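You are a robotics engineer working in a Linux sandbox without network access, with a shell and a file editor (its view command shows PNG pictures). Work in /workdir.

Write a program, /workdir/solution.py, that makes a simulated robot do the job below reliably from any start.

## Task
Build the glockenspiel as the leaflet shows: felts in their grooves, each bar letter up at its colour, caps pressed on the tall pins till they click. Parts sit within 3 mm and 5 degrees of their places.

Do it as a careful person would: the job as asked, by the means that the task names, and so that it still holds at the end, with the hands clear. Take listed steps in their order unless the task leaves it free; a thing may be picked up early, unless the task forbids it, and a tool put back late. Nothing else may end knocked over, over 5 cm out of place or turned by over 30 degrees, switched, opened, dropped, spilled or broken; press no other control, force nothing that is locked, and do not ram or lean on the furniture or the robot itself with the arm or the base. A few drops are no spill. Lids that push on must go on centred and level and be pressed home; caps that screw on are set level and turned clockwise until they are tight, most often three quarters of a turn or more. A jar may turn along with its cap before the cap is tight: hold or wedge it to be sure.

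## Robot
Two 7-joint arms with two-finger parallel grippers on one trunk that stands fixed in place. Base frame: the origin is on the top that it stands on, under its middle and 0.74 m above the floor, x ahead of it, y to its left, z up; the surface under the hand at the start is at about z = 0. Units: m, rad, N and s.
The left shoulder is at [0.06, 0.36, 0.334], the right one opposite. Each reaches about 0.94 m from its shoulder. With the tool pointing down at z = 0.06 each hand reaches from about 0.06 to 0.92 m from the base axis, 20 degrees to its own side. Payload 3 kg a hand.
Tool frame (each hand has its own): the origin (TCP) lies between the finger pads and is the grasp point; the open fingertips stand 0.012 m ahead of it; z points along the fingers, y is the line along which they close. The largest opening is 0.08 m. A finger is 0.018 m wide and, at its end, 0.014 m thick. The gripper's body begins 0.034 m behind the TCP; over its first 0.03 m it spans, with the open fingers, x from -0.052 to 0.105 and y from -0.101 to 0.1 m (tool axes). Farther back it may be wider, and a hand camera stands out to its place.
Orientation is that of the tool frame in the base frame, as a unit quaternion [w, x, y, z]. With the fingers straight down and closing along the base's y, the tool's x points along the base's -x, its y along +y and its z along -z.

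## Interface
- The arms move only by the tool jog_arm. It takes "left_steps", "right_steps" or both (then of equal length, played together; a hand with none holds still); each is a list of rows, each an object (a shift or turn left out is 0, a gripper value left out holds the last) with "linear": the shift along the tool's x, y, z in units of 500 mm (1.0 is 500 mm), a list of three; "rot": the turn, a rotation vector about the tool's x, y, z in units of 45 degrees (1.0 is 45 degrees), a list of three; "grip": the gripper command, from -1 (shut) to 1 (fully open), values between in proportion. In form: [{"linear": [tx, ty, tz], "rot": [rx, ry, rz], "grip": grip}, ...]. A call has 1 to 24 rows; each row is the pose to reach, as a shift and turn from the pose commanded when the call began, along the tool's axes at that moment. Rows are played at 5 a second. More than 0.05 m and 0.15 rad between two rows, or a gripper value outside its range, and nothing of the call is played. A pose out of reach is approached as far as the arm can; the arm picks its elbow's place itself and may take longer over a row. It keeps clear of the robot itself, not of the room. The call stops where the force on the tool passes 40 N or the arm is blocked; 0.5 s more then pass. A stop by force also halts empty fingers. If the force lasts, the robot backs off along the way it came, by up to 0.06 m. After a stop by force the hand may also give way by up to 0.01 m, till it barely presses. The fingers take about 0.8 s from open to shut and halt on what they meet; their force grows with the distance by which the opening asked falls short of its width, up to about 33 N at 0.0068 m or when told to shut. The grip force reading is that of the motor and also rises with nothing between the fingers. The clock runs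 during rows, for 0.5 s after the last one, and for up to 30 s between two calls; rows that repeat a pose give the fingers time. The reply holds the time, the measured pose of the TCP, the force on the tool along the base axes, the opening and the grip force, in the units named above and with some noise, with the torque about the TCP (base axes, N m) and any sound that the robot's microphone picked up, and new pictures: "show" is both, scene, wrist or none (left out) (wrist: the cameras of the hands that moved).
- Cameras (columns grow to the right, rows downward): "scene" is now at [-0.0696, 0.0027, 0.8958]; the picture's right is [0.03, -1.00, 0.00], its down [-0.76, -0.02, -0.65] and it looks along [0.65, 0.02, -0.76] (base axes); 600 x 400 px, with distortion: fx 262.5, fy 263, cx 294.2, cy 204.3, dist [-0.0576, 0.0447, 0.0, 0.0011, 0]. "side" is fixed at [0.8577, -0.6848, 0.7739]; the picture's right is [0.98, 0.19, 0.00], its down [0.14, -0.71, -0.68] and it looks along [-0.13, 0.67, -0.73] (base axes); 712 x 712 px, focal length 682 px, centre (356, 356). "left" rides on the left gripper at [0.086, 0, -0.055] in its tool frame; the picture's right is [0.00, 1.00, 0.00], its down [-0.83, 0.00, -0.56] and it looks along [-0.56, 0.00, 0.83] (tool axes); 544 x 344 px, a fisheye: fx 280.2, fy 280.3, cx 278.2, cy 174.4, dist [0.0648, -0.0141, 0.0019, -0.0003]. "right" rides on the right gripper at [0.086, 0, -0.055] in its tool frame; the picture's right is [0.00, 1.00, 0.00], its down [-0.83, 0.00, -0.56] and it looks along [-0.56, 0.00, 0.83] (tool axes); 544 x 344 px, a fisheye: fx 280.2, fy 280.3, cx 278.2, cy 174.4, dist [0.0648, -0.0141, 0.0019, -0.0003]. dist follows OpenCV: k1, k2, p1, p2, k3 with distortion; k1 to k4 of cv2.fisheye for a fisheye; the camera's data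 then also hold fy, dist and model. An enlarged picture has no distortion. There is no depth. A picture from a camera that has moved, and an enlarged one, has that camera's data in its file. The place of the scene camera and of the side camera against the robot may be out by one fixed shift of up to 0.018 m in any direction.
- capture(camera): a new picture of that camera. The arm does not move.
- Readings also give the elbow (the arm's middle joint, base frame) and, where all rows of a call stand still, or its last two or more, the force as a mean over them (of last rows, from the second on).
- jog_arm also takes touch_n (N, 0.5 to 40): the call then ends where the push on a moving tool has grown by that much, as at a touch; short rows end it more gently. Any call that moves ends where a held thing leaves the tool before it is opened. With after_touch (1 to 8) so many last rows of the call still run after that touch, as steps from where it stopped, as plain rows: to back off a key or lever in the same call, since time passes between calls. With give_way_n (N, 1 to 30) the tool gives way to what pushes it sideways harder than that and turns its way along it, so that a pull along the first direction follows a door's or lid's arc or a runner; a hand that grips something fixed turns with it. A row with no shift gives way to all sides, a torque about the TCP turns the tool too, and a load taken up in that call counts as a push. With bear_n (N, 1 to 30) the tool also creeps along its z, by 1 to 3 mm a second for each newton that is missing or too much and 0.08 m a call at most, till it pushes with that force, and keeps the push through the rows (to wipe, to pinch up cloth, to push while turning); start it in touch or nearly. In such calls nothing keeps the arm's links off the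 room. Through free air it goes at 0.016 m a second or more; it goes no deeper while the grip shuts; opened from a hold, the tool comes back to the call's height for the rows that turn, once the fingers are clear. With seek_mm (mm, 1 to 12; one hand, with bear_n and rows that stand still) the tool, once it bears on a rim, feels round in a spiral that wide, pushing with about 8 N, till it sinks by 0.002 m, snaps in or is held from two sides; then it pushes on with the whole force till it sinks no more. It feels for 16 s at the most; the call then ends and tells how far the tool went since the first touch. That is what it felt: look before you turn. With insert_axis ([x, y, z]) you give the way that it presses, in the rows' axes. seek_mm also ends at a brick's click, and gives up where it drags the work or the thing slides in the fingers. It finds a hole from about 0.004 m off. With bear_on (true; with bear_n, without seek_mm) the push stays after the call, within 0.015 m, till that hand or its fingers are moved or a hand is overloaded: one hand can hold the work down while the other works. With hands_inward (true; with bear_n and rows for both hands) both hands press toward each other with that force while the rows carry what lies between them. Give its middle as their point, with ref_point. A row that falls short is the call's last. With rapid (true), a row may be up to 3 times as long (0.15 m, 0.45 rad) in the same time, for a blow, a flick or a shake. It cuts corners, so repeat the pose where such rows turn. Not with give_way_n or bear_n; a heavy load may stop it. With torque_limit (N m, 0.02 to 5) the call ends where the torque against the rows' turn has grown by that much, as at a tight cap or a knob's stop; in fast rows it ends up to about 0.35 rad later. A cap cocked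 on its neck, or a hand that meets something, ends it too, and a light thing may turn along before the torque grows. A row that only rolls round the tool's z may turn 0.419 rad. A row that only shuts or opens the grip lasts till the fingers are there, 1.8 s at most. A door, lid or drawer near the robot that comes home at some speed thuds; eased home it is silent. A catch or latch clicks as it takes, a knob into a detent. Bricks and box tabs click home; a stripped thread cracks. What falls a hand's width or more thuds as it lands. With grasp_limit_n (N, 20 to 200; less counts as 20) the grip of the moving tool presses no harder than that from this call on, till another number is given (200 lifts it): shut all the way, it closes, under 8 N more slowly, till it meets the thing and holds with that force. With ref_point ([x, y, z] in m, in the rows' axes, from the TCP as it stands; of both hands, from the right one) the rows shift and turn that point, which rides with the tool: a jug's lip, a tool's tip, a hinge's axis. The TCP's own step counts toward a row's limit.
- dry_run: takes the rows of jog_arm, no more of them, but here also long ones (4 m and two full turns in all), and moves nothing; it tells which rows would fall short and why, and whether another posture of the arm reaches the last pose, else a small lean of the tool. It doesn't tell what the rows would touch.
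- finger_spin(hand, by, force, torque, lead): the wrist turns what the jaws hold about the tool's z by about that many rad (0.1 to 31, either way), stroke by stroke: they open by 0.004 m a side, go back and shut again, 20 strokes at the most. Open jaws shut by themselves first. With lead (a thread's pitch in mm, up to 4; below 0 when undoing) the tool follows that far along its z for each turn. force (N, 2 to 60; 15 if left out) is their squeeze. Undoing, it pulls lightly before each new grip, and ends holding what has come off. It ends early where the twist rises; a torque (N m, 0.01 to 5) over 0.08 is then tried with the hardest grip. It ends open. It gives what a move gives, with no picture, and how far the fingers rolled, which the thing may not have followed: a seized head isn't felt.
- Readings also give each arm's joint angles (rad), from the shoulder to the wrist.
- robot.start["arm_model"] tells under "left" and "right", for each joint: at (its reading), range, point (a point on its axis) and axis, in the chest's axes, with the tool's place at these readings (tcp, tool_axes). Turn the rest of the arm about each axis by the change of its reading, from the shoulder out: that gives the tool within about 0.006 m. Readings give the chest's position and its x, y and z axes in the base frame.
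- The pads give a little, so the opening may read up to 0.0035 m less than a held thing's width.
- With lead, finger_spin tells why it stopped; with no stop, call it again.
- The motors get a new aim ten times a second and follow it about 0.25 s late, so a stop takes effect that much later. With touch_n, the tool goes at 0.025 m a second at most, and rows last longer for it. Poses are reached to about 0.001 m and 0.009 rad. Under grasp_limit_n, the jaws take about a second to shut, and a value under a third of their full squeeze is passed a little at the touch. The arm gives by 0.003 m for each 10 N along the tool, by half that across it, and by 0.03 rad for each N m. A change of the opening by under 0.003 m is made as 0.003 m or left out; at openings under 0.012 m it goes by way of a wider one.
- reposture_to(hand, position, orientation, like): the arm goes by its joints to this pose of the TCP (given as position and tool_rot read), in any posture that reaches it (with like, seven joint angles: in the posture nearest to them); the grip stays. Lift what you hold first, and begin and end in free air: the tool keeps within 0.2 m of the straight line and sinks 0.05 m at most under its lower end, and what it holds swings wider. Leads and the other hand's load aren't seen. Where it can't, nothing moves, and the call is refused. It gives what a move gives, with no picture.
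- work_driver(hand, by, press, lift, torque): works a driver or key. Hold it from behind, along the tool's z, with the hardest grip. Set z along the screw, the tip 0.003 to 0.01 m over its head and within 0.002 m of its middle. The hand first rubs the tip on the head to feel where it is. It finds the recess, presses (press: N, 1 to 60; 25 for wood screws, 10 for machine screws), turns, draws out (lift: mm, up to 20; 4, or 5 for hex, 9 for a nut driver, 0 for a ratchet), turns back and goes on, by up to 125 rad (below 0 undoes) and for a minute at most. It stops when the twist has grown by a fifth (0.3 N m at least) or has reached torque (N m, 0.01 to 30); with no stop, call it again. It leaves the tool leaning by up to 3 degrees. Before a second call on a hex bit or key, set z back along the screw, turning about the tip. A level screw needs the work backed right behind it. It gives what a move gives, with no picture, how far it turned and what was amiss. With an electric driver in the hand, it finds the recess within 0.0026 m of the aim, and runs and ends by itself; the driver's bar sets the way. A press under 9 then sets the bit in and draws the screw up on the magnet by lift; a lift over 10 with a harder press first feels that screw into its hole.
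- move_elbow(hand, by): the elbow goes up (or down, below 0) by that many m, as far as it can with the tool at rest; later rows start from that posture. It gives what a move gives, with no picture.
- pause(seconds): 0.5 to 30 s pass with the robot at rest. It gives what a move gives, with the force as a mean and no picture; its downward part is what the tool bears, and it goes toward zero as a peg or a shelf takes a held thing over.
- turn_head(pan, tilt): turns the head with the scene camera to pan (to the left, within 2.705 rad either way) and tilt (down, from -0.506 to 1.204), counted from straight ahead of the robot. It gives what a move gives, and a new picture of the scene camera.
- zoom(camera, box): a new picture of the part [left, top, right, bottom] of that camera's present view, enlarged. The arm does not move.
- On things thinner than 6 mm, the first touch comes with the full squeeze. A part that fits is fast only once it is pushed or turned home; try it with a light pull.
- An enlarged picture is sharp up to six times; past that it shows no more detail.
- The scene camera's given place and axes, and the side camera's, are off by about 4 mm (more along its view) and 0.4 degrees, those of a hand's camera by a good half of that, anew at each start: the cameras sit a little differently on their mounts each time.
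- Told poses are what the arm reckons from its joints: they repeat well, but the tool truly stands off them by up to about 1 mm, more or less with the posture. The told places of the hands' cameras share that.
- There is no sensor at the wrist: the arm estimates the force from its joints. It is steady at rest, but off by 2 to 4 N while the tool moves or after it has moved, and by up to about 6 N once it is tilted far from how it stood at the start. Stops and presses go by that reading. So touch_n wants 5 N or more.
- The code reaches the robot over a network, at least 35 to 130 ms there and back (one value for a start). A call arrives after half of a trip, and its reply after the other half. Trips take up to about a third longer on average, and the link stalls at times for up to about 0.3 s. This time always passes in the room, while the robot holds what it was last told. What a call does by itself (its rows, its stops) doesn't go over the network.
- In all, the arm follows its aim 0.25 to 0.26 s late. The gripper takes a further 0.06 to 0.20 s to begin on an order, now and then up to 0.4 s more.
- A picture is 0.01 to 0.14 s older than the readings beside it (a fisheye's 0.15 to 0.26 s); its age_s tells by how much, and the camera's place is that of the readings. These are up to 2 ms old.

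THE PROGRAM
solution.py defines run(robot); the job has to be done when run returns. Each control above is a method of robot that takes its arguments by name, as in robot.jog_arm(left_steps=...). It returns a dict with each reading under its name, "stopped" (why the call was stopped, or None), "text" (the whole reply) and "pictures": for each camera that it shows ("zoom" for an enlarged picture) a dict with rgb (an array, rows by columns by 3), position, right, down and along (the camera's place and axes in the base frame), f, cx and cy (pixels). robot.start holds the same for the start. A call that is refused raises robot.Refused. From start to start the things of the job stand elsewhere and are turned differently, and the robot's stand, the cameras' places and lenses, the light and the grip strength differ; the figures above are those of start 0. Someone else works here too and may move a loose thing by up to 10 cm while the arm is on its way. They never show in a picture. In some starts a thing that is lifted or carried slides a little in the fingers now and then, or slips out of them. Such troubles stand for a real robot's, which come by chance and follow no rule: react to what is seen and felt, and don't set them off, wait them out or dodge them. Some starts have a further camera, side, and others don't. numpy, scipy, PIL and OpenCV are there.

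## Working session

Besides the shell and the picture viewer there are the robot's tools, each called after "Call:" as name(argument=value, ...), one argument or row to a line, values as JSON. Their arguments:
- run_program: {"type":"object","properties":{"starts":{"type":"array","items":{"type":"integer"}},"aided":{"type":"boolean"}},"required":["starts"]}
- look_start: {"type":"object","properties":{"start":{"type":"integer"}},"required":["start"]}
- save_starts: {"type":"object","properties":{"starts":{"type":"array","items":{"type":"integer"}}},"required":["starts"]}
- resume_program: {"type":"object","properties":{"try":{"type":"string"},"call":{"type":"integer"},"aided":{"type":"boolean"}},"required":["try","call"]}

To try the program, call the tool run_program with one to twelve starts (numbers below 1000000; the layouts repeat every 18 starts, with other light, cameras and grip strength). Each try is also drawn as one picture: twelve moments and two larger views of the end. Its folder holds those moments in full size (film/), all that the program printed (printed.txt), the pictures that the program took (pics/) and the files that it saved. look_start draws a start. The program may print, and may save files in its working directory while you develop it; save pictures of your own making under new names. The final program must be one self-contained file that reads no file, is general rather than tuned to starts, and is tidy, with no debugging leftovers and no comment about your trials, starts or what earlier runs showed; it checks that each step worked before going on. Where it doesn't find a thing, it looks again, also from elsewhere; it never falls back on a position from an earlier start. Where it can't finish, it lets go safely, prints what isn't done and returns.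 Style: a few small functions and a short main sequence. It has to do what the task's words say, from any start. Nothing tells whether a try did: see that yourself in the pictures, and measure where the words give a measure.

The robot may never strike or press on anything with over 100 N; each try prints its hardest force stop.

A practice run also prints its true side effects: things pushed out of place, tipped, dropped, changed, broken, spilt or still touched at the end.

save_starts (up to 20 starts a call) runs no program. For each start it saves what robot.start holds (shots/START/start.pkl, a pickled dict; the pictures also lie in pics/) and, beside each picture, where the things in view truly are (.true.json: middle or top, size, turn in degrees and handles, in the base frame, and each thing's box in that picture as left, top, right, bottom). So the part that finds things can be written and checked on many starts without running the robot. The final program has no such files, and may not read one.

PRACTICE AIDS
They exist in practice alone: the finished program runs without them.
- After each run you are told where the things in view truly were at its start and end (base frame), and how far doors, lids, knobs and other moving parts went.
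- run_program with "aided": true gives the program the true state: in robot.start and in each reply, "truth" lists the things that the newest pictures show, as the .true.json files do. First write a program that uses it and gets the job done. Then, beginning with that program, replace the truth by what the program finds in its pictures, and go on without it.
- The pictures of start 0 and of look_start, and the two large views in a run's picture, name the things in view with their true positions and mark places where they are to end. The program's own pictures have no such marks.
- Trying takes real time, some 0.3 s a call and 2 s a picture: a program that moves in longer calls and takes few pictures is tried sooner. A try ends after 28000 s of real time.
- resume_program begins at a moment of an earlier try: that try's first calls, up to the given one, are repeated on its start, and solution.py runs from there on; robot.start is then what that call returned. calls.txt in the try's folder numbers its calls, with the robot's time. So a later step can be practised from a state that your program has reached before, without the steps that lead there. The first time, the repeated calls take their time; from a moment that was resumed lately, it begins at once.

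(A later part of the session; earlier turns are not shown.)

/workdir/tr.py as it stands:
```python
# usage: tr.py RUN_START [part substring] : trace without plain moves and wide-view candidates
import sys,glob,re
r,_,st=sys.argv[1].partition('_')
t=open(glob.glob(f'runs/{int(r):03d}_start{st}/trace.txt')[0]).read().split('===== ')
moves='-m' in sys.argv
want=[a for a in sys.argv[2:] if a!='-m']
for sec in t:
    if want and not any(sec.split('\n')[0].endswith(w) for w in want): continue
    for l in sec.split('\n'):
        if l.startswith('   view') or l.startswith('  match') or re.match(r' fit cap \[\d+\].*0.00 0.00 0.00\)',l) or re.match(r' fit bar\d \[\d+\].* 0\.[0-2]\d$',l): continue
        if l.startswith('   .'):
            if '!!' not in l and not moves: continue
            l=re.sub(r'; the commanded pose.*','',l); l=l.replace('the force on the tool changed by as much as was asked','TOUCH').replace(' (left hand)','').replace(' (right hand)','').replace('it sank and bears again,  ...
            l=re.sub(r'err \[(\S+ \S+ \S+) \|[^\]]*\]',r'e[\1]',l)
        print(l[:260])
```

```bash
cd /workdir; python3 tr.py 10_9 "near felt" "far felt" -m | cut -c1-170 | grep -v "off seat" | sed -n 1,75p
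```

```text
the near felt
   . 59.3 r (654.9 -10.4 257.1 | -0.24 8.14 -0.13) e[0.85 0.13 -0.86] w 0.08 F [1.7, -1.4, 2.9]  
 fit felt [12] (721.0 9.8 18.2 | 89.95 0.00 0.00) 0.94
 fit felt [12] (768.3 9.8 18.2 | 89.99 0.00 0.00) 0.97
   . 62.5 r (690.9 10.3 118.2 | 0.11 0.11 -0.23) e[-0.10 0.51 0.07] w 0.08 F [1.6, -0.8, 1.0]  
   . 67.2 r (743.4 9.4 117.5 | 156.82 0.00 0.00) e[7.61 0.42 -0.64] w 0.08 F [-0.4, -0.2, 0.9]  
   . 69.5 r (751.1 9.2 118.3 | 180.00 0.11 -0.11) e[-0.09 0.61 0.16] w 0.08 F [2.6, -0.3, 0.4]  
 fit felt [13, 14] (721.2 9.9 17.7 | 90.12 -0.07 -0.00) 0.84
   . 73.2 r (721.0 -61.9 64.7 | 90.00 0.00 0.00) e[0.21 0.35 0.08] w 0.0256 F [2.0, -0.2, -0.1]  
   . 75.6 r (722.0 -61.9 29.6 | 90.00 0.00 0.00) e[0.21 -0.65 -0.02] w 0.0256 F [1.5, -2.4, 1.7] {'touch_n': 7} 
   . 77 r (721.9 -61.9 29.5 | 90.00 0.00 0.00) e[0.00 0.10 -0.10] w 0.0084 F [1.1, -2.4, 1.9]  
   . 78.2 r (721.1 -62.0 99.8 | 90.00 0.00 0.16) e[-0.10 0.80 -0.31] w 0.0084 F [1.5, -1.7, 0.6]  
   . 80.6 r (562.4 -62.8 77.2 | 87.25 -0.16 0.00) e[-0.25 -0.62 0.09] w 0.0084 F [1.7, -1.8, 1.6]  
 fit felt [15] (566.0 9.5 65.0 | 87.26 -0.42 0.02) 0.83
  in hand (72.0 -0.0 -12.2 | -0.01 -0.21 0.00)
   . 82.8 r (562.7 -60.2 60.4 | 86.77 0.22 7.78) e[0.14 -0.26 0.27] w 0.0084 F [0.9, -2.7, 2.9] {'touch_n': 7} 
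   . 85.8 r (562.7 -64.0 58.3 | 86.84 0.73 0.06) e[-1.46 -1.01 2.74] w 0.0084 F [-0.5, -5.3, 8.1]  
  depth 2.743
   . 86.6 r (562.6 -62.7 58.3 | 86.84 0.24 -0.09) e[-0.16 -0.84 0.74] w 0.0084 F [1.8, -5.0, 10.3]  
   . 88.3 r (562.5 -62.8 58.3 | 86.84 0.24 -0.09) e[-0.11 0.09 -0.00] w 0.0182 F [2.2, -0.6, -0.1]  
   . 89.3 r (561.2 -61.3 96.6 | 86.76 -0.25 -0.07) e[1.44 1.39 -3.49] w 0.0182 F [1.4, -2.0, -0.7]  
   . 93.3 r (535.7 11.0 144.7 | -2.75 -0.11 0.12) e[-0.04 0.00 -0.40] w 0.08 F [1.7, -3.4, -0.8]  
   . 98 r (587.7 7.6 144.9 | 153.29 0.00 0.00) e[7.93 0.53 -0.17] w 0.08 F [0.0, -0.1, 1.7]  
   . 100.2 r (595.4 7.4 145.2 | 176.79 0.11 -0.00) e[0.24 0.31 0.13] w 0.08 F [0.9, -1.0, 0.0]  
 fit felt [16, 17] (566.8 19.4 44.1 | 86.92 1.44 0.00) 0.62
   . 104 r (562.8 -52.8 93.0 | 86.93 1.55 0.53) e[-0.63 0.10 0.10] w 0.026 F [0.5, -2.4, 2.3]  
   . 105.5 r (562.9 -52.4 83.2 | 86.92 1.62 0.12) e[-0.85 0.02 25.31] w 0.026 F [0.3, -1.4, 3.0] {'touch_n': 7} !! stopped in row 5: TOUCH
MISSED the fingers met something on the way down
   . 106.7 r (562.1 -52.1 83.1 | 86.92 1.62 0.12) e[0.26 0.81 -0.09] w 0.0338 F [1.3, -1.5, 1.7]  
   . 107.5 r (562.5 -52.7 99.9 | 86.92 1.62 -0.04) e[-0.57 -0.43 -0.21] w 0.0338 F [1.0, -0.8, 0.0]  
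   . 111.5 r (654.2 -11.1 258.6 | 0.13 8.26 0.24) e[-0.08 -0.57 0.50] w 0.08 F [-0.7, -0.8, 0.4]  
 fit felt [18] (561.9 -82.0 45.7 | 86.97 0.00 0.00) 0.88
 fit felt [18] (561.5 -87.9 44.8 | 86.97 0.00 0.00) 0.85
 fit felt [18] (768.5 9.7 18.3 | 90.03 0.00 0.00) 0.97
   . 114.8 r (531.9 -80.0 144.7 | -2.98 -0.11 0.00) e[-0.07 0.43 -0.96] w 0.08 F [1.1, 1.0, 1.7]  
   . 119.5 r (584.8 -83.0 146.2 | 153.51 0.25 0.06) e[7.11 -0.21 0.55] w 0.08 F [0.6, 0.2, 0.2]  
   . 121.8 r (592.3 -83.9 145.9 | 176.68 0.23 0.11) e[-0.43 0.29 0.25] w 0.08 F [-0.2, -0.5, -0.3]  
 fit felt [19, 20] (561.4 -81.7 46.9 | 86.97 1.39 -0.00) 0.87
   . 125.5 r (557.7 -153.2 95.6 | 86.92 1.22 0.05) e[0.13 -0.05 -0.02] w 0.0256 F [1.8, -0.7, 1.3]  
   . 127.7 r (557.9 -153.1 61.2 | 87.00 1.22 0.05) e[0.22 -0.24 0.59] w 0.0256 F [1.6, -1.2, 3.5] {'touch_n': 7} 
   . 129.1 r (557.9 -153.1 61.1 | 86.92 1.70 0.04) e[0.00 -0.00 -0.10] w 0.0084 F [1.6, -1.8, 2.3]  
   . 130.1 r (557.8 -153.7 100.4 | 87.00 1.70 0.04) e[-0.61 0.07 0.32] w 0.0084 F [1.4, 0.8, -0.7]  
   . 132.3 r (561.5 -63.2 76.7 | 87.24 -0.40 0.09) e[-0.68 0.30 -0.36] w 0.0084 F [0.9, -1.1, 0.7]  
 fit felt [21] (564.8 9.8 64.9 | 87.26 -0.98 0.07) 0.84
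  in hand (72.0 -0.1 -12.4 | -0.06 -0.58 0.00)
   . 134.6 r (562.6 -59.9 61.0 | 87.03 0.44 7.69) e[0.35 0.00 0.19] w 0.0084 F [-1.2, -1.1, 2.8] {'touch_n': 7} 
   . 137.8 r (562.1 -62.2 56.1 | 86.68 0.82 0.46) e[0.23 -0.25 -0.11] w 0.0084 F [2.1, -0.2, 0.6]  
  depth -0.1154
   . 138.6 r (561.8 -62.0 58.0 | 87.08 0.73 -0.10) e[0.41 0.06 -0.21] w 0.0084 F [1.5, -0.3, -1.0]  
   . 139.8 r (561.8 -62.0 58.0 | 87.08 0.73 -0.10) e[0.00 0.00 0.00] w 0.0182 F [1.5, -0.2, -0.7]  
   . 140.8 r (560.8 -62.4 100.4 | 87.00 0.72 -0.26) e[-0.45 0.98 0.28] w 0.0182 F [2.7, -0.8, 2.0]  
   . 144.8 r (536.4 10.5 145.2 | -2.75 0.23 -0.12) e[0.66 -0.48 0.08] w 0.0796 F [3.7, -2.0, 0.0]  
   . 149.7 r (587.4 8.4 144.9 | 153.18 0.12 -0.50) e[8.26 -0.21 -0.19] w 0.0796 F [0.6, -0.3, 0.5]  
   . 151.9 r (595.8 8.3 145.6 | 176.56 0.34 -0.12) e[-0.14 -0.56 0.51] w 0.0796 F [-0.3, -1.8, 0.6]  
 fit felt [22, 23] (565.6 9.3 43.3 | 87.11 -0.04 -0.00) 0.83

the far felt
   . 156.8 r (644.8 -7.9 238.9 | 29.36 6.73 0.10) e[-6.63 2.60 -20.35] w 0.0796 F [0.8, -1.4, 0.8]  
   . 159.2 r (655.1 -11.0 257.0 | 0.12 8.26 0.01) e[1.05 -0.52 -0.99] w 0.0796 F [1.4, -1.6, 0.8]  
 fit felt [24] (566.3 9.2 43.9 | 87.07 0.00 0.00) 0.95
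 fit felt [24] (566.9 20.2 45.1 | 87.06 0.00 0.00) 0.88
 fit felt [24] (768.3 9.6 18.1 | 90.04 0.00 0.00) 0.98
   . 162.6 r (737.6 9.2 118.9 | 0.00 0.11 0.11) e[-0.73 -0.38 0.78] w 0.0796 F [1.2, -2.9, 1.6]  
   . 167.3 r (786.5 10.4 118.3 | 144.03 7.32 -3.47) e[11.68 -0.89 1.97] w 0.0796 F [0.9, -0.7, 0.3]  
   . 169.9 r (799.2 10.0 118.6 | 179.41 9.39 -4.42) e[-0.92 -0.43 0.32] w 0.0796 F [-0.3, -1.5, -1.0]  
 fit felt [25, 26] (768.3 9.3 17.8 | 90.11 -0.10 -0.00) 0.87
   . 173.8 r (768.0 -62.6 64.1 | 90.32 -0.08 0.24) e[0.09 0.52 -0.51] w 0.026 F [0.0, -1.8, 1.8]  
   . 176.1 r (768.8 -63.1 29.8 | 90.32 -0.08 0.24) e[-0.42 -0.28 0.19] w 0.026 F [0.7, -1.6, 2.6] {'touch_n': 7} 
   . 177.3 r (768.7 -63.0 29.7 | 90.32 -0.08 0.24) e[0.10 0.10 -0.10] w 0.0084 F [0.7, -1.3, 2.5]  
   . 178.5 r (768.6 -63.7 99.8 | 90.32 -0.00 0.16) e[-0.70 0.10 -0.26] w 0.0099 F [2.1, -0.8, 0.7]  
   . 180.9 r (630.3 -64.5 87.4 | 92.11 -0.31 -0.98) e[-2.27 -3.36 10.34] w 0.0116 F [2.1, -8.3, 20.4]  
MISSED the fingers are 12 mm apart, not 10
   . 183.2 r (631.9 -64.4 91.6 | 91.15 -0.95 -2.28) e[0.06 -1.67 4.17] w 0.0192 F [1.8, -2.8, -1.0]  
   . 184.2 r (626.8 -61.2 86.2 | 91.15 -0.95 -2.28) e[3.07 5.58 -13.70] w 0.0192 F [1.5, -1.5, 2.7]  
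   . 188.4 r (654.8 -10.6 257.8 | 0.01 8.14 0.12) e[0.57 -0.10 -0.18] w 0.08 F [1.3, -0.9, 1.3]  
```

```bash
cd /workdir && cat p1_base.py
```

```text
"""Builds the glockenspiel: two felts, eight bars from low C upward, then eight caps.

Poses are 4x4 matrices in the base frame. A hand's pose is its tool frame turned so that x is
ahead and z is up when the fingers point down; its camera then sits behind it, on the -x side.
A positive pitch raises the camera. Lengths are in metres, angles in degrees.
"""
import re
from copy import copy

import cv2
import numpy as np
from numpy.linalg import inv, norm
from scipy.spatial.transform import Rotation
import pickle, time  #D

# The kit. The frame's origin is the middle of its top; x points from the tall pins to the short
# ones and y from low C to high C. Felts and bars lie along their x, a cap's closed end is its +z.
TABLE_TOP, TRAY_TOP, BAR_TOP = -0.038, -0.026, 0.020
TRAY, TABLE = (-0.112, 0.205, -0.400, 0.400), (-0.22, 0.245, -0.48, 0.48)
RAIL_HEIGHT, RACK_Y, RAIL_Y = 0.009, 0.29, 0.045
FRAME = (-0.0695, 0.0695, -0.164, 0.164)
NOTES = ("low C", "D", "E", "F", "G", "A", "B", "high C")
COLOURS = ((170, 35, 40), (215, 100, 40), (220, 175, 50), (60, 130, 65),
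           (60, 140, 135), (55, 75, 150), (115, 65, 145), (230, 115, 150))
WOOD, BLUE, STEEL, RED = (175, 115, 60), (85, 100, 130), (150, 135, 135), (130, 30, 35)
NOTE_Y = (np.arange(8) - 3.5) * 0.036
PIN_X = 0.048 - 0.002 * np.arange(8)
TALL_PIN, SHORT_PIN, PIN_RADIUS, DOT_RADIUS = 0.0325, 0.0254, 0.0019, 0.00765
GROOVE_X, GROOVE_SLANT, GROOVE_WALL = 0.0285, np.degrees(np.arctan(1 / 18)), 0.005
FELT = np.array([0.290, 0.010, 0.014])
BARS = [np.array([0.175 * 2 ** (-step / 24), 0.024, 0.006]) for step in (0, 2, 4, 5, 7, 9, 11, 12)]
STICKER_RADIUS, HOLE_RADIUS = 0.0095, 0.0029
CAP_RADIUS, CAP_HEIGHT, CAP_SEAT = 0.007, 0.017, 0.0325

# The hand, in its own frame.
FLIP = np.diag([-1.0, 1, -1, 1])
FINGERTIP, FINGER_WIDTH, FINGER_THICKNESS, PALM = 0.012, 0.018, 0.014, 0.034
WRIST, REACH, TRAVEL_HEIGHT = 0.21, 0.79, 0.062
CAMERA = np.array([[0, 0.8272, 0.5619, -0.086], [1, 0, 0, 0], [0, 0.5619, -0.8272, 0.055], [0, 0, 0, 1]])
NEAR_BOX, CAP_BOX = (122, 0, 422, 300), (198, 90, 358, 250)


class Stuck(Exception):
    """A step could not be done."""


class Missed(Exception):
    """An attempt went wrong and can be made again."""


# ---------------------------------------------------------------- geometry

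def pose_at(xyz=(0, 0, 0), yaw=0, pitch=0, roll=0):
    pose = np.eye(4)
    pose[:3, :3] = Rotation.from_euler("ZYX", [yaw, pitch, roll], degrees=True).as_matrix()
    pose[:3, 3] = xyz
    return pose


def angles(pose):
    return Rotation.from_matrix(pose[:3, :3]).as_euler("ZYX", degrees=True)


def heading(vector):
    return np.degrees(np.arctan2(vector[1], vector[0]))


def wrap(angle, period=360):
    return (angle + period / 2) % period - period / 2


def raised(pose, height):
    return pose_at((0, 0, height)) @ pose


def nudged(pose, change):
    """The pose after a shift and a rotation vector (rad) along its own axes."""
    step = np.eye(4)
    step[:3, :3] = cv2.Rodrigues(np.array(change[3:], float))[0]
    step[:3, 3] = change[:3]
    return pose @ step


def difference(a, b):
    """Shift and rotation vector (rad) that lead from a to b, along the axes of a."""
    step = inv(a) @ b
    return np.r_[step[:3, 3], Rotation.from_matrix(step[:3, :3]).as_rotvec()]


def place(pose, points):
    return np.asarray(points) @ pose[:3, :3].T + pose[:3, 3]


# ---------------------------------------------------------------- pictures

class View:
    """A picture of a hand's camera, with the camera's and the hand's pose."""

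    def __init__(self, picture, mount, opening):
        told = np.eye(4)
        u, _, vt = np.linalg.svd(np.array([picture[k] for k in ("right", "down", "along")]).T)
        told[:3, :3], told[:3, 3] = u @ vt, picture["position"]
        self.hand, self.camera, self.opening = told @ inv(CAMERA), told @ mount, opening
        self.focal = np.array([picture["f"], picture.get("fy", picture["f"])])
        self.centre = np.array([picture["cx"], picture["cy"]]) - 0.5
        self.fisheye = picture["dist"] if picture.get("model") == "fisheye" else None
        self.log = np.log(cv2.GaussianBlur(np.float32(picture["rgb"]), (0, 0), 0.7) + 6)

    def project(self, points, camera=None):
        p = place(inv(self.camera if camera is None else camera), points)
        if self.fisheye is None:
            return self.centre + self.focal * p[..., :2] / np.maximum(p[..., 2:], 1e-3)
        radius = norm(p[..., :2], axis=-1, keepdims=True) + 1e-12
        angle = np.arctan2(radius, p[..., 2:])
        bent = angle * np.polyval([*self.fisheye[::-1], 1], angle ** 2)
        return self.centre + self.focal * p[..., :2] * bent / radius

    def brightness(self):
        """The same view in the grey of its brightest channel, in which black stands out from any colour."""
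        grey = copy(self)
        grey.log = np.dstack([cv2.GaussianBlur(self.log.max(axis=-1), (0, 0), 0.7)] * 3)
        return grey

    def sample(self, pixels):
        return cv2.remap(self.log, np.float32(pixels), None, cv2.INTER_LINEAR, borderMode=cv2.BORDER_REPLICATE)

    def sees(self, points, margin=2):
        """Which points are in the picture and not behind the fingers or the gripper's body."""
        pixels = self.project(points)
        seen = np.all((pixels > margin) & (pixels < np.array(self.log.shape[1::-1]) - margin - 1), axis=-1)
        eye, p = CAMERA[:3, 3], place(inv(self.hand), points)
        for x in (-FINGER_WIDTH / 2, 0, FINGER_WIDTH / 2):
            share = (x - eye[0]) / np.maximum(p[..., :1] - eye[0], 1e-6)
            _, y, z = np.moveaxis(eye + share * (p - eye), -1, 0)
            out = np.abs(y) - self.opening / 2
            finger = (z > -FINGERTIP - 0.001) & (out > -0.002) & (out < 0.018 + 0.5 * np.maximum(z, 0))
            seen &= ~((share[..., 0] < 1) & (finger | (z > 0.022)))
        return seen

    def from_above(self, middle, size, pixel):
        """The plane of a pose as a map of log colours (rows along x), and where that map is valid."""
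        x, y = (np.arange(-(s / 2 // pixel), s / 2 // pixel + 1) * pixel for s in size)
        points = place(middle, np.stack(np.broadcast_arrays(x[:, None], y, 0), -1))
        return self.sample(self.project(points)), self.sees(points), points


# ---------------------------------------------------------------- outlines and their fit
# An outline is a table with a row for each point on an edge: the point, the edge's direction
# (anticlockwise round the thing, as seen) and the log colour of the inside less that of the
# outside, or zeros where that is unknown.

def edge_rows(points, directions, contrast):
    contrast = np.array(contrast, float) / (norm(contrast) or 1)
    return np.hstack(np.broadcast_arrays(points, directions, contrast[None]))


def line(a, b, count, contrast=(0, 0, 0)):
    a, b = np.array(a, float), np.array(b, float)
    return edge_rows(a + (np.arange(count)[:, None] + 0.5) / count * (b - a), (b - a) / norm(b - a), contrast)


def circle(middle, radius, count, contrast=(0, 0, 0)):
    turn = np.arange(count) * 2 * np.pi / count
    out = np.stack([np.cos(turn), np.sin(turn), 0 * turn], 1)
    return edge_rows(middle + radius * out, np.cross([0, 0, 1], out), contrast)


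def hue_step(inside, outside):
    step = np.log(np.array(inside, float) / outside)
    return step - step.mean()


def silhouette(corners, eye, spacing, contrast):
    """The outline of the convex body with these corners as it is seen from the eye."""
    ahead = -eye / norm(eye)
    right = np.cross(ahead, [0.01, 1, 0.02] if abs(ahead[1]) < 0.9 else [1, 0, 0])
    rays = corners - eye
    flat = rays @ np.array([right, np.cross(right, ahead)]).T / np.maximum(rays @ ahead, 1e-3)[:, None]
    hull = corners[cv2.convexHull(np.float32(flat), returnPoints=False)[:, 0]]
    return np.vstack([line(a, b, max(1, round(norm(b - a) / spacing)), contrast)
                      for a, b in zip(hull, np.roll(hull, -1, 0))])


def top_outline(size, eye, spacing, contrast):
    """The edges of a box's top behind which the eye sees the background."""
    corners = np.array([(1, -1, 1), (1, 1, 1), (-1, 1, 1), (-1, -1, 1)]) * size / 2
    rows = [line(a, b, max(6, round(norm(b - a) / spacing)), contrast)
            for a, b in zip(corners, np.roll(corners, -1, 0)) if np.cross(b - a, eye - a)[2] > 0]
    return np.vstack(rows)


def frame_outline(eye, notes=range(8)):
    rows = [circle((0, NOTE_Y[i], 0), DOT_RADIUS, 24, hue_step(COLOURS[i], WOOD)) for i in notes]
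    for i in notes:
        for x, height in ((-PIN_X[i], TALL_PIN), (PIN_X[i], SHORT_PIN)):
            rows.append(circle((x, NOTE_Y[i], height), 0.001, 6))
    _, x, _, y = FRAME
    corners = np.array([(x, -y, 0), (x, y, 0), (-x, y, 0), (-x, -y, 0)])
    for a, b in zip(corners, np.roll(corners, -1, 0)):
        if np.cross(b - a, eye - a)[2] > 0:
            rows.append(line(0.8 * a + 0.2 * b, 0.2 * a + 0.8 * b, 16, hue_step(WOOD, BLUE)))
    return np.vstack(rows)


def felt_outline(eye, width=FELT[1]):
    return top_outline(np.array([FELT[0], width, FELT[2]]) - (0.001, 0.0003, 0.0006), eye, 0.004, (1, -1, 0))


def bar_outline(note):
    size = BARS[note]
    top = size[2] / 2
    marks = [circle((0, 0, top), STICKER_RADIUS, 24, hue_step(COLOURS[note], STEEL))]
    marks += [circle((side * PIN_X[note], 0, top), HOLE_RADIUS, 16) for side in (-1, 1)]
    return lambda eye: np.vstack(marks + [top_outline(size, eye, 0.005, (0, 0, 0))])


def cap_outline(eye):
    rings = ((0.0068, -0.0083), (0.0068, 0.0057), (0.0046, 0.0083))
    corners = np.vstack([circle((0, 0, z), radius, 32)[:, :3] for radius, z in rings])
    return silhouette(corners, eye, 0.0012, (-1, -1, -1))


def find_edges(view, outline, pose, reach):
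    """Looks across each visible point of the outline, up to reach (m) away, for the best edge."""
    rows = outline(place(inv(pose), view.camera[:3, 3]))
    rows = rows[view.sees(place(pose, rows[:, :3]))]
    if len(rows) == 0:
        return np.zeros((0, 3)), np.zeros((0, 2)), np.zeros((0, 2)), np.zeros(0), np.zeros(0)
    points = place(pose, rows[:, :3])
    pixels = view.project(points)
    along = view.project(place(pose, rows[:, :3] + 1e-4 * rows[:, 3:6])) - pixels
    along /= norm(along, axis=1, keepdims=True) + 1e-12
    outward = along[:, ::-1] * (-1, 1)
    scale = view.focal[0] / norm(points - view.camera[:3, 3], axis=1)
    span = max(2.0, reach * np.median(scale))
    offsets = np.arange(-np.ceil(span) - 1, np.ceil(span) + 1.1, 0.5)
    probes = pixels[:, None] + offsets[:, None] * outward[:, None]
    profile = sum(view.sample(probes + k * along[:, None]) for k in (-1.5, 0, 1.5)) / 3
    steps = profile[:, :-2] - profile[:, 2:]
    known = rows[:, 6:].any(axis=1, keepdims=True)
    strength = np.where(known, np.einsum("nkc,nc->nk", steps, rows[:, 6:]), norm(steps, axis=2))
    best = (strength * (1 - 0.5 * (offsets[1:-1] / offsets[-1]) ** 2))[:, 1:-1].argmax(axis=1) + 1
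    before, peak, after = (strength[np.arange(len(rows)), best + k] for k in (-1, 0, 1))
    shift = offsets[best + 1] + 0.5 * np.clip(0.5 * (before - after) / np.minimum(before - 2 * peak + after, -1e-6), -1, 1)
    return rows[:, :3], pixels + shift[:, None] * outward, outward, np.clip(peak / 0.08, 0, 1), scale


def fit(views, outline, pose, spread, reaches, mount_spread=(0,) * 6):
    """Fits a pose, and if asked the camera's mount, to the edges in the views.

    spread is how far each of the pose's six values may be off (m, degrees). Returns the pose,
    the share of the outline that lies on edges, and the change of the mount.
    """
    spread = np.r_[spread, mount_spread] * np.tile([1, 1, 1, np.pi / 180, np.pi / 180, np.pi / 180], 2)
    free, change = np.flatnonzero(spread), np.zeros(12)
    cameras = [view.camera for view in views]

    def misses(change):
        return np.concatenate([
            np.sum((view.project(place(nudged(pose, change[:6]), points), nudged(camera, change[6:])) - pixels) * outward, 1) / scale
            for view, camera, (points, pixels, outward, _, scale) in zip(views, cameras, edges)])

    for reach in reaches:
        edges = [find_edges(view, outline, nudged(pose, change[:6]), reach) for view in views]
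        trust = np.concatenate([found[3] for found in edges])
        if len(trust) < 10:
            return pose, 0.0, np.zeros(6)
        noise = max(reach / 4, 0.00015)
        for _ in range(3):
            miss = misses(change)
            slope = np.stack([misses(change + 1e-6 * np.eye(12)[k]) - miss for k in free], 1) / 1e-6 * spread[free]
            weight = trust / (noise ** 2 + miss ** 2) / 4
            change[free] -= spread[free] * np.linalg.solve(
                slope.T @ (slope * weight[:, None]) + np.eye(len(free)),
                slope.T @ (weight * miss) + change[free] / spread[free])
        for view, camera in zip(views, cameras):
            view.camera = nudged(camera, change[6:])
    scale = np.concatenate([found[4] for found in edges])
    tolerance = np.maximum(0.0002, 0.7 / scale)
    return nudged(pose, change[:6]), np.mean(trust * np.exp(-0.5 * (misses(change) / tolerance) ** 2)), change[6:]


def best_fit(views, outline, starts, spread, reaches, keep=2):
    """The best pose and score of the fits from those starts that lie nearest to edges."""
    def support(pose):
        return np.mean(np.r_[0, find_edges(views[0], outline, pose, reaches[-1])[3]])

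    starts = sorted(starts, key=support, reverse=True)[:keep] if len(starts) > keep else starts
    return max((fit(views, outline, start, spread, reaches)[:2] for start in starts), key=lambda pair: pair[1])


# ---------------------------------------------------------------- the arms

class Arm:
    """One arm with its camera. Its poses are in the coordinates that this camera sees."""

    def __init__(self, robot, name):
        self.robot, self.name, self.side = robot, name, 1 if name == "left" else -1
        self.shoulder = np.array([0.06, 0.36 * self.side, 0.334])
        self.reading, self.bias, self.mount = robot.start, np.zeros(3), np.eye(4)
        self.frame, self.other, self.parked = None, None, False
        self.false_spots, self.failed_grasps, self.clicks = [], [], 0

    @property
    def pose(self):
        w, *xyz = self.reading[self.name + "_tool_rot"]
        tool = pose_at(self.reading[self.name + "_position"] + self.bias)
        tool[:3, :3] = Rotation.from_quat([*xyz, w]).as_matrix()
        return tool @ FLIP

    @property
    def opening(self):
        return self.reading[self.name + "_width"]

    def doubts(self, pose):
        """How often this arm has looked at about this place in vain."""
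        return sum(norm((pose - false)[:3, 3]) < 0.012 for false in self.false_spots)

    def play(self, path, opening=None, **options):
        """Runs through the poses of a path. False if the motion was stopped on the way."""
        start = self.pose
        for first in range(0, len(path), 20):
            rows = []
            for pose in path[first:first + 20]:
                step = difference(start @ FLIP, pose @ FLIP)
                rows.append({"linear": list(step[:3] / 0.5), "rot": list(step[3:] / (np.pi / 4))})
                if opening is not None:
                    rows[-1]["grip"] = float(np.clip(opening / 0.04 - 1, -1, 1))
            self.reading = self.robot.jog_arm(**{self.name + "_steps": rows}, **options)
            trace(self, path, opening, options)  #D
            self.clicks += bool(re.search(r"heard.*(snap|click)", self.reading["text"]))
            if self.reading["stopped"]:
                return False
            start = pose
        return True

    def coordinates(self, pose):
        """Position, yaw, pitch and roll, with the yaw counted within the wrist's range."""
        yaw, pitch, roll = angles(pose)
        return np.r_[pose[:3, 3], wrap(yaw + 45 * self.side) - 45 * self.side, pitch, roll]

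    def can_turn_to(self, pose):
        yaw = self.coordinates(pose)[3]
        return abs(yaw + 45 * self.side - heading(pose[:3, 3] - self.shoulder)) < 150

    def leaned(self, pose):
        """The pose, leaning toward the shoulder as far as it takes to reach it."""
        toward = heading(self.shoulder - pose[:3, 3])
        for lean in range(0, 31, 2):
            turn = pose_at(pose[:3, 3], toward)
            result = turn @ pose_at(pitch=lean) @ inv(turn) @ pose
            if norm(place(result, (0, 0, WRIST)) - self.shoulder) < REACH:
                break
        return result

    def go(self, *goals, opening=None, step=0.04, rest=0, **options):
        """Moves in straight lines through the goals and stays at the last for some rows."""
        path = [self.pose]
        for goal in goals:
            a, b = self.coordinates(path[-1]), self.coordinates(goal)
            count = int(max(norm(b[:3] - a[:3]) / step, np.abs(b[3:] - a[3:]).sum() / 8)) + 1
            path += [pose_at(c[:3], *c[3:]) for c in np.linspace(a, b, count + 1)[1:]]
        return self.play(path[1:] + path[-1:] * rest, opening, **options)

    def travel(self, goal, opening=None, rest=3, height=TRAVEL_HEIGHT):
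        """Goes up, across at a height over the frame and down to the goal, with the other arm out of the way."""
        self.other.park()
        self.parked = False
        height += -TABLE_TOP if self.frame is None else self.frame[2, 3]
        up, over = (raised(pose, max(0, height - pose[2, 3])) for pose in (self.pose, goal))
        risen = self.pose[2, 3] > height - 0.005 or self.go(up, step=0.025)
        if not (risen and self.go(over, over, goal, opening=opening, rest=rest)):
            raise Missed(f"the {self.name} arm stopped: {self.reading['stopped']}")

    def park(self):
        if not self.parked:
            self.go(raised(self.pose, max(0, 0.16 - self.pose[2, 3])), pose_at((0.5, 0.52 * self.side, 0.3)))
            self.parked = True

    def grip(self, opening):
        self.play([self.pose] * 2, opening)

    def look(self, box=None):
        """Takes a picture, enlarged if a box is given. The arm has to be at rest."""
        if box is None:
            picture = self.robot.capture(camera=self.name)["pictures"][self.name]
        else:
            picture = self.robot.zoom(camera=self.name, box=[float(v) for v in box])["pictures"]["zoom"]
        view = View(picture, self.mount, self.opening)
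        self.bias = view.hand[:3, 3] - self.reading[self.name + "_position"]
        keep(self, view, picture)  #D
        return view
```

```bash
cd /workdir && cat p2_find.py
```

```text
# ---------------------------------------------------------------- spotting things in a wide view

def chroma(log):
    return np.float32(log - log.mean(axis=-1, keepdims=True))


def grid(size, pixel):
    ticks = np.arange(-(size / 2 // pixel), size / 2 // pixel + 1) * pixel
    return np.meshgrid(ticks, ticks, indexing="ij")


def best_matches(image, model, yaws, points, count):
    """Where a model, turned by any of the yaws, correlates best with a map: (pose, score) pairs."""
    middle = ((len(model) - 1) / 2,) * 2
    image, model = np.float32(np.atleast_3d(image)), np.float32(np.atleast_3d(model))
    scores = np.array([
        sum(cv2.filter2D(image[..., k], -1, cv2.warpAffine(model[..., k], turn, model.shape[:2]), borderType=0)
            for k in range(model.shape[2]))
        for turn in (cv2.getRotationMatrix2D(middle, float(yaw), 1) for yaw in yaws)])
    best = scores.max(axis=0)
    peaks = np.argwhere(best == cv2.dilate(best, np.ones((9, 9))))
    peaks = peaks[np.argsort(-best[tuple(peaks.T)])[:count]]
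    return [(pose_at(points[r, c], yaws[scores[:, r, c].argmax()]), best[r, c]) for r, c in peaks]


def contrast_model(inside, outside):
    return inside / inside.sum() - outside / outside.sum()


def spot_frame(view):
    """The frame's rough pose: the best match of its wood, its dots and the blue round it."""
    log, seen, points = view.from_above(pose_at((0.6, 0, -TABLE_TOP)), (0.7, 0.9), 0.002)
    x, y = grid(0.42, 0.002)
    model = np.zeros(x.shape + (3,)) + BLUE
    model[within(FRAME, np.dstack([x, y]))] = WOOD
    for colour, at in zip(COLOURS, NOTE_Y):
        model[np.hypot(x, y - at) < DOT_RADIUS] = colour
    inside = within(FRAME, np.dstack([x, y]), 0.025)
    model, image = chroma(np.log(model)), chroma(log)
    model = (model - model[inside].mean(axis=0)) * inside[..., None]
    image = (image - image[seen].mean(axis=0)) * seen[..., None]
    return best_matches(image, model, range(-60, 61, 3), points, 1)[0][0]


def work_map(view, frame, height, pixel, margin=-0.004):
    """The table round the frame from above, at a height over the tray, and where it is seen."""
    log, seen, points = view.from_above(frame @ pose_at((0, 0, TRAY_TOP + height)), (0.56, 1.04), pixel)
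    eye, rays = place(inv(frame), view.camera[:3, 3]), place(inv(frame), points)
    on_table = eye + (rays - eye) * (eye[2] - TABLE_TOP) / (eye[2] - rays[..., 2:])
    return log, seen & within(TABLE, on_table, margin), points


def within(box, points, margin=0.0):
    return np.all((points[..., :2] > np.array(box[0:4:2]) - margin) & (points[..., :2] < np.array(box[1:4:2]) + margin), -1)


def ground(frame, points):
    """The height of what stands under the points once the bars are on: table, tray, rails, frame, pins."""
    local = place(inv(frame), points)
    x, y = local[..., 0], local[..., 1]
    note = np.clip(np.round(y / 0.036 + 3.5), 0, 7).astype(int)
    levels = ((np.hypot(x + PIN_X[note], y - NOTE_Y[note]) < CAP_RADIUS + 0.002, CAP_SEAT + CAP_HEIGHT / 2),
              (np.hypot(x - PIN_X[note], y - NOTE_Y[note]) < 0.005, SHORT_PIN),
              ((np.abs(x) < np.array(BARS)[note, 0] / 2 + 0.001) & (np.abs(y - NOTE_Y[note]) < 0.018), BAR_TOP),
              (within(FRAME, local, 0.001), 0),
              ((np.abs(np.abs(np.abs(y) - RACK_Y) - RAIL_Y) < 0.005) & (np.abs(x - 0.008) < 0.105), TRAY_TOP + RAIL_HEIGHT),
              (within(TRAY, local), TRAY_TOP))
    return frame[2, 3] + np.select(*zip(*levels), TABLE_TOP)


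def along_ray(view, pose, height):
    """The pose, slid along the camera's line of sight to a height."""
    ray = pose[:3, 3] - view.camera[:3, 3]
    return pose_at(ray * (height - pose[2, 3]) / ray[2]) @ pose


def onto_frame(view, frame, pose, rise):
    """The pose as it would be at this rise over the frame if it is seen against the frame."""
    lifted = along_ray(view, pose, frame[2, 3] + rise)
    return lifted if within(FRAME, place(inv(frame), lifted[:3, 3])) else pose


def spot_felts(view, frame):
    """Poses of long red strips, the clearest first."""
    log, seen, points = work_map(view, frame, FELT[2] / 2, 0.002)
    redness = np.clip(log @ (1, -2, 1), 0.1, 0.6) * seen
    x, y = np.abs(grid(0.34, 0.002))
    inside = (x < FELT[0] / 2) & (y < FELT[1] / 2)
    model = contrast_model(inside, (x < FELT[0] / 2 + 0.02) & (y < 0.018) & ~inside)
    found = []
    for pose, match in best_matches(redness, model, np.arange(0, 180, 2), points, 12):
        if match > 0.28:
            pose, score, _ = fit([view], felt_outline, onto_frame(view, frame, pose, FELT[2] / 2),
                                 (0.01, 0.005, 0.001, 0, 0, 2), (0.015, 0.01, 0.005, 0.003, 0.002))
            mark([view], 'felt', pose, score); say('  match', float(match))  #D
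            if score > 0.65 and all(norm(pose[:3, 3] - other[:3, 3]) > 0.008 for other in found):
                found.append(pose)
    return found


def spot_bars(view, frame, note):
    """Poses of grey strips that fit this note's bar, the best first."""
    log, seen, points = work_map(view, frame, RAIL_HEIGHT + BARS[note][2] / 2, 0.002)
    greyness = np.clip(1.8 - np.abs(log @ (1, 0, -1) - 0.11) / 0.15, 0, 1) * seen
    x, y = np.abs(grid(0.22, 0.002))
    inside = (x < BARS[note][0] / 2) & (y < BARS[note][1] / 2)
    around = (x < BARS[note][0] / 2 + 0.02) & (y < BARS[note][1] / 2 + 0.008) & ~inside
    sticker = np.hypot(x, y) < STICKER_RADIUS
    found = []
    for pose, match in best_matches(greyness, contrast_model(inside & ~sticker, around), np.arange(0, 180, 5), points, 14):
        if match > 0.2:
            pose, score, _ = fit([view], bar_outline(note), onto_frame(view, frame, pose, FELT[2] + BARS[note][2] / 2),
                                 (0.01, 0.004, 0.004, 0, 0, 3), (0.01, 0.006, 0.003, 0.002))
            found.append((score * hue_match(view, pose, note), pose))
            mark([view], f'bar{note}', pose, found[-1][0])  #D
    return [pose for score, pose in sorted(found, key=lambda pair: -pair[0]) if score > 0.3]


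def hue_match(view, bar, note):
    """From 0 to 1: how well the middle of a bar shows the hue of a note's sticker."""
    log, _, _ = view.from_above(bar @ pose_at((0, 0, BARS[note][2] / 2)), (0.04, 0.04), 0.001)
    x, y = grid(0.04, 0.001)
    radius = np.hypot(x, y)
    step = chroma(log[radius < 0.008].mean(axis=0) - log[(radius > 0.012) & (abs(y) < 0.008)].mean(axis=0))
    hue = hue_step(COLOURS[note], STEEL)
    return max(0.0, step @ hue / norm(hue) / max(norm(step), 0.08))


def darkness(log, most=np.inf):
    """How much darker than all round it each place of a 1 mm map is. Strips and shadows don't count."""
    light = cv2.GaussianBlur(log.max(axis=-1), (0, 0), 1)
    x, y = grid(0.046, 0.001)
    strokes = [np.uint8((np.abs(x * np.sin(turn) - y * np.cos(turn)) < 0.0007) & (np.hypot(x, y) < 0.0225))
               for turn in np.arange(8) * np.pi / 8]
    around = np.min([cv2.morphologyEx(light, cv2.MORPH_CLOSE, stroke) for stroke in strokes], axis=0)
    return cv2.GaussianBlur(np.minimum(around - light, most), (0, 0), 3.5)


def over_tall_pin(frame, pose, margin):
    x, y, _ = place(inv(frame), pose[:3, 3])
    return np.hypot(x + PIN_X, y - NOTE_Y).min() < margin


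def spot_caps(view, frame):
    """Places of small dark things that are not on the pins, each with how clearly it shows."""
    log, seen, points = work_map(view, frame, CAP_RADIUS / 2, 0.001, margin=0.02)
    light = cv2.GaussianBlur(log.max(axis=-1), (0, 0), 2.5)
    dark = np.minimum(darkness(log), np.percentile(light[seen], 75) - light - 0.45) * seen
    found = []
    for pose, match in best_matches(dark, np.ones((1, 1)), [0], points, 50):
        pose = onto_frame(view, frame, pose, BAR_TOP + CAP_RADIUS)
        if match > 0.3 and within(TABLE, place(inv(frame), pose[:3, 3]), 0.01) and not over_tall_pin(frame, pose, 0.011):
            found.append((pose, match))
            mark([view], 'cap', pose, match) if match > 0.5 else 0  #D
    return found


def pinpoint(views, frame, guess):
    """The point near the guess that is a dark spot in all the views and at a cap's height over the ground."""
    best = []
    for level in frame[2, 3] + np.array([TABLE_TOP, TRAY_TOP, 0, BAR_TOP - 0.002]):
        maps = [view.from_above(pose_at((*guess[:2, 3], level + 0.0075)), (0.09, 0.09), 0.001) for view in views]
        points = maps[0][2]
        rests = cv2.dilate(np.uint8(np.abs(level - ground(frame, points)) < 0.003), np.ones((7, 7)))
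        dark = np.min([darkness(log, 0.6) * seen for log, seen, _ in maps], axis=0) * rests
        dark -= 8 * norm(points - guess[:3, 3], axis=-1)
        best.append((dark.max(), points.reshape(-1, 3)[dark.argmax()]))
    say('  pinpoint', round(max(b[0] for b in best), 2))  #D
    return max(best, key=lambda pair: pair[0])[1]


def lies(cap):
    return abs(cap[2, 2]) < 0.7


def fit_cap(views, point):
    """The pose and score of the cap near a point. Only its height tells which end of a standing one is up."""
    def fitted(start, reaches):
        spread = (0.0005, 0.004, 0.004, 20, 2, 0) if lies(start) else (0.004, 0.004, 0.002, 2, 2, 0)
        cap = fit(views, cap_outline, start, spread, reaches)[0]
        score = np.mean([fit([view], cap_outline, cap, (0.0004,) * 3 + (2, 2, 0), reaches[-2:])[1] for view in views])
        return cap, score - (0 if lies(cap) else 100 * max(0, abs(cap[2, 3] - point[2] - 0.0006) - 0.0006))

    fits = [fitted(pose_at(point + (x, y, 0), yaw, pitch), (0.004, 0.003, 0.002, 0.001, 0.0005))
            for x, y in ((0, 0), (0.005, 0), (-0.005, 0), (0, 0.005), (0, -0.005))
            for yaw, pitch in ((0, 0), (0, 90), (45, 90), (90, 90), (135, 90))]
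    fits += [fitted(cap @ pose_at(roll=180), (0.002, 0.002, 0.001, 0.0005)) for cap, _ in fits]
    cap, score = max(fits, key=lambda pair: pair[1])
    say('  axis', round(heading(cap[:3, 2])), round(cap[2, 2], 2), 'next', round(max([0] + [s for p, s in fits if p[:3, 2] @ cap[:3, 2] < 0.7]), 2))  #D
    return cap, score


def clutter(views, frame, middle):
    """The points round a pose, a little above it, near which all the views show sharp edges."""
    busy = True
    for view in views:
        log, seen, points = view.from_above(raised(middle, 0.005), (0.08, 0.08), 0.0005)
        sharp = norm(np.dstack(np.gradient(cv2.GaussianBlur(log, (0, 0), 1.2), axis=(0, 1))), axis=2) > 0.17
        busy &= (cv2.dilate(np.uint8(sharp), np.ones((9, 9))) > 0) | ~seen
    beside = norm(points - middle[:3, 3], axis=-1) > 0.013
    return points[busy & beside & within(TABLE, place(inv(frame), points), -0.006)]
```

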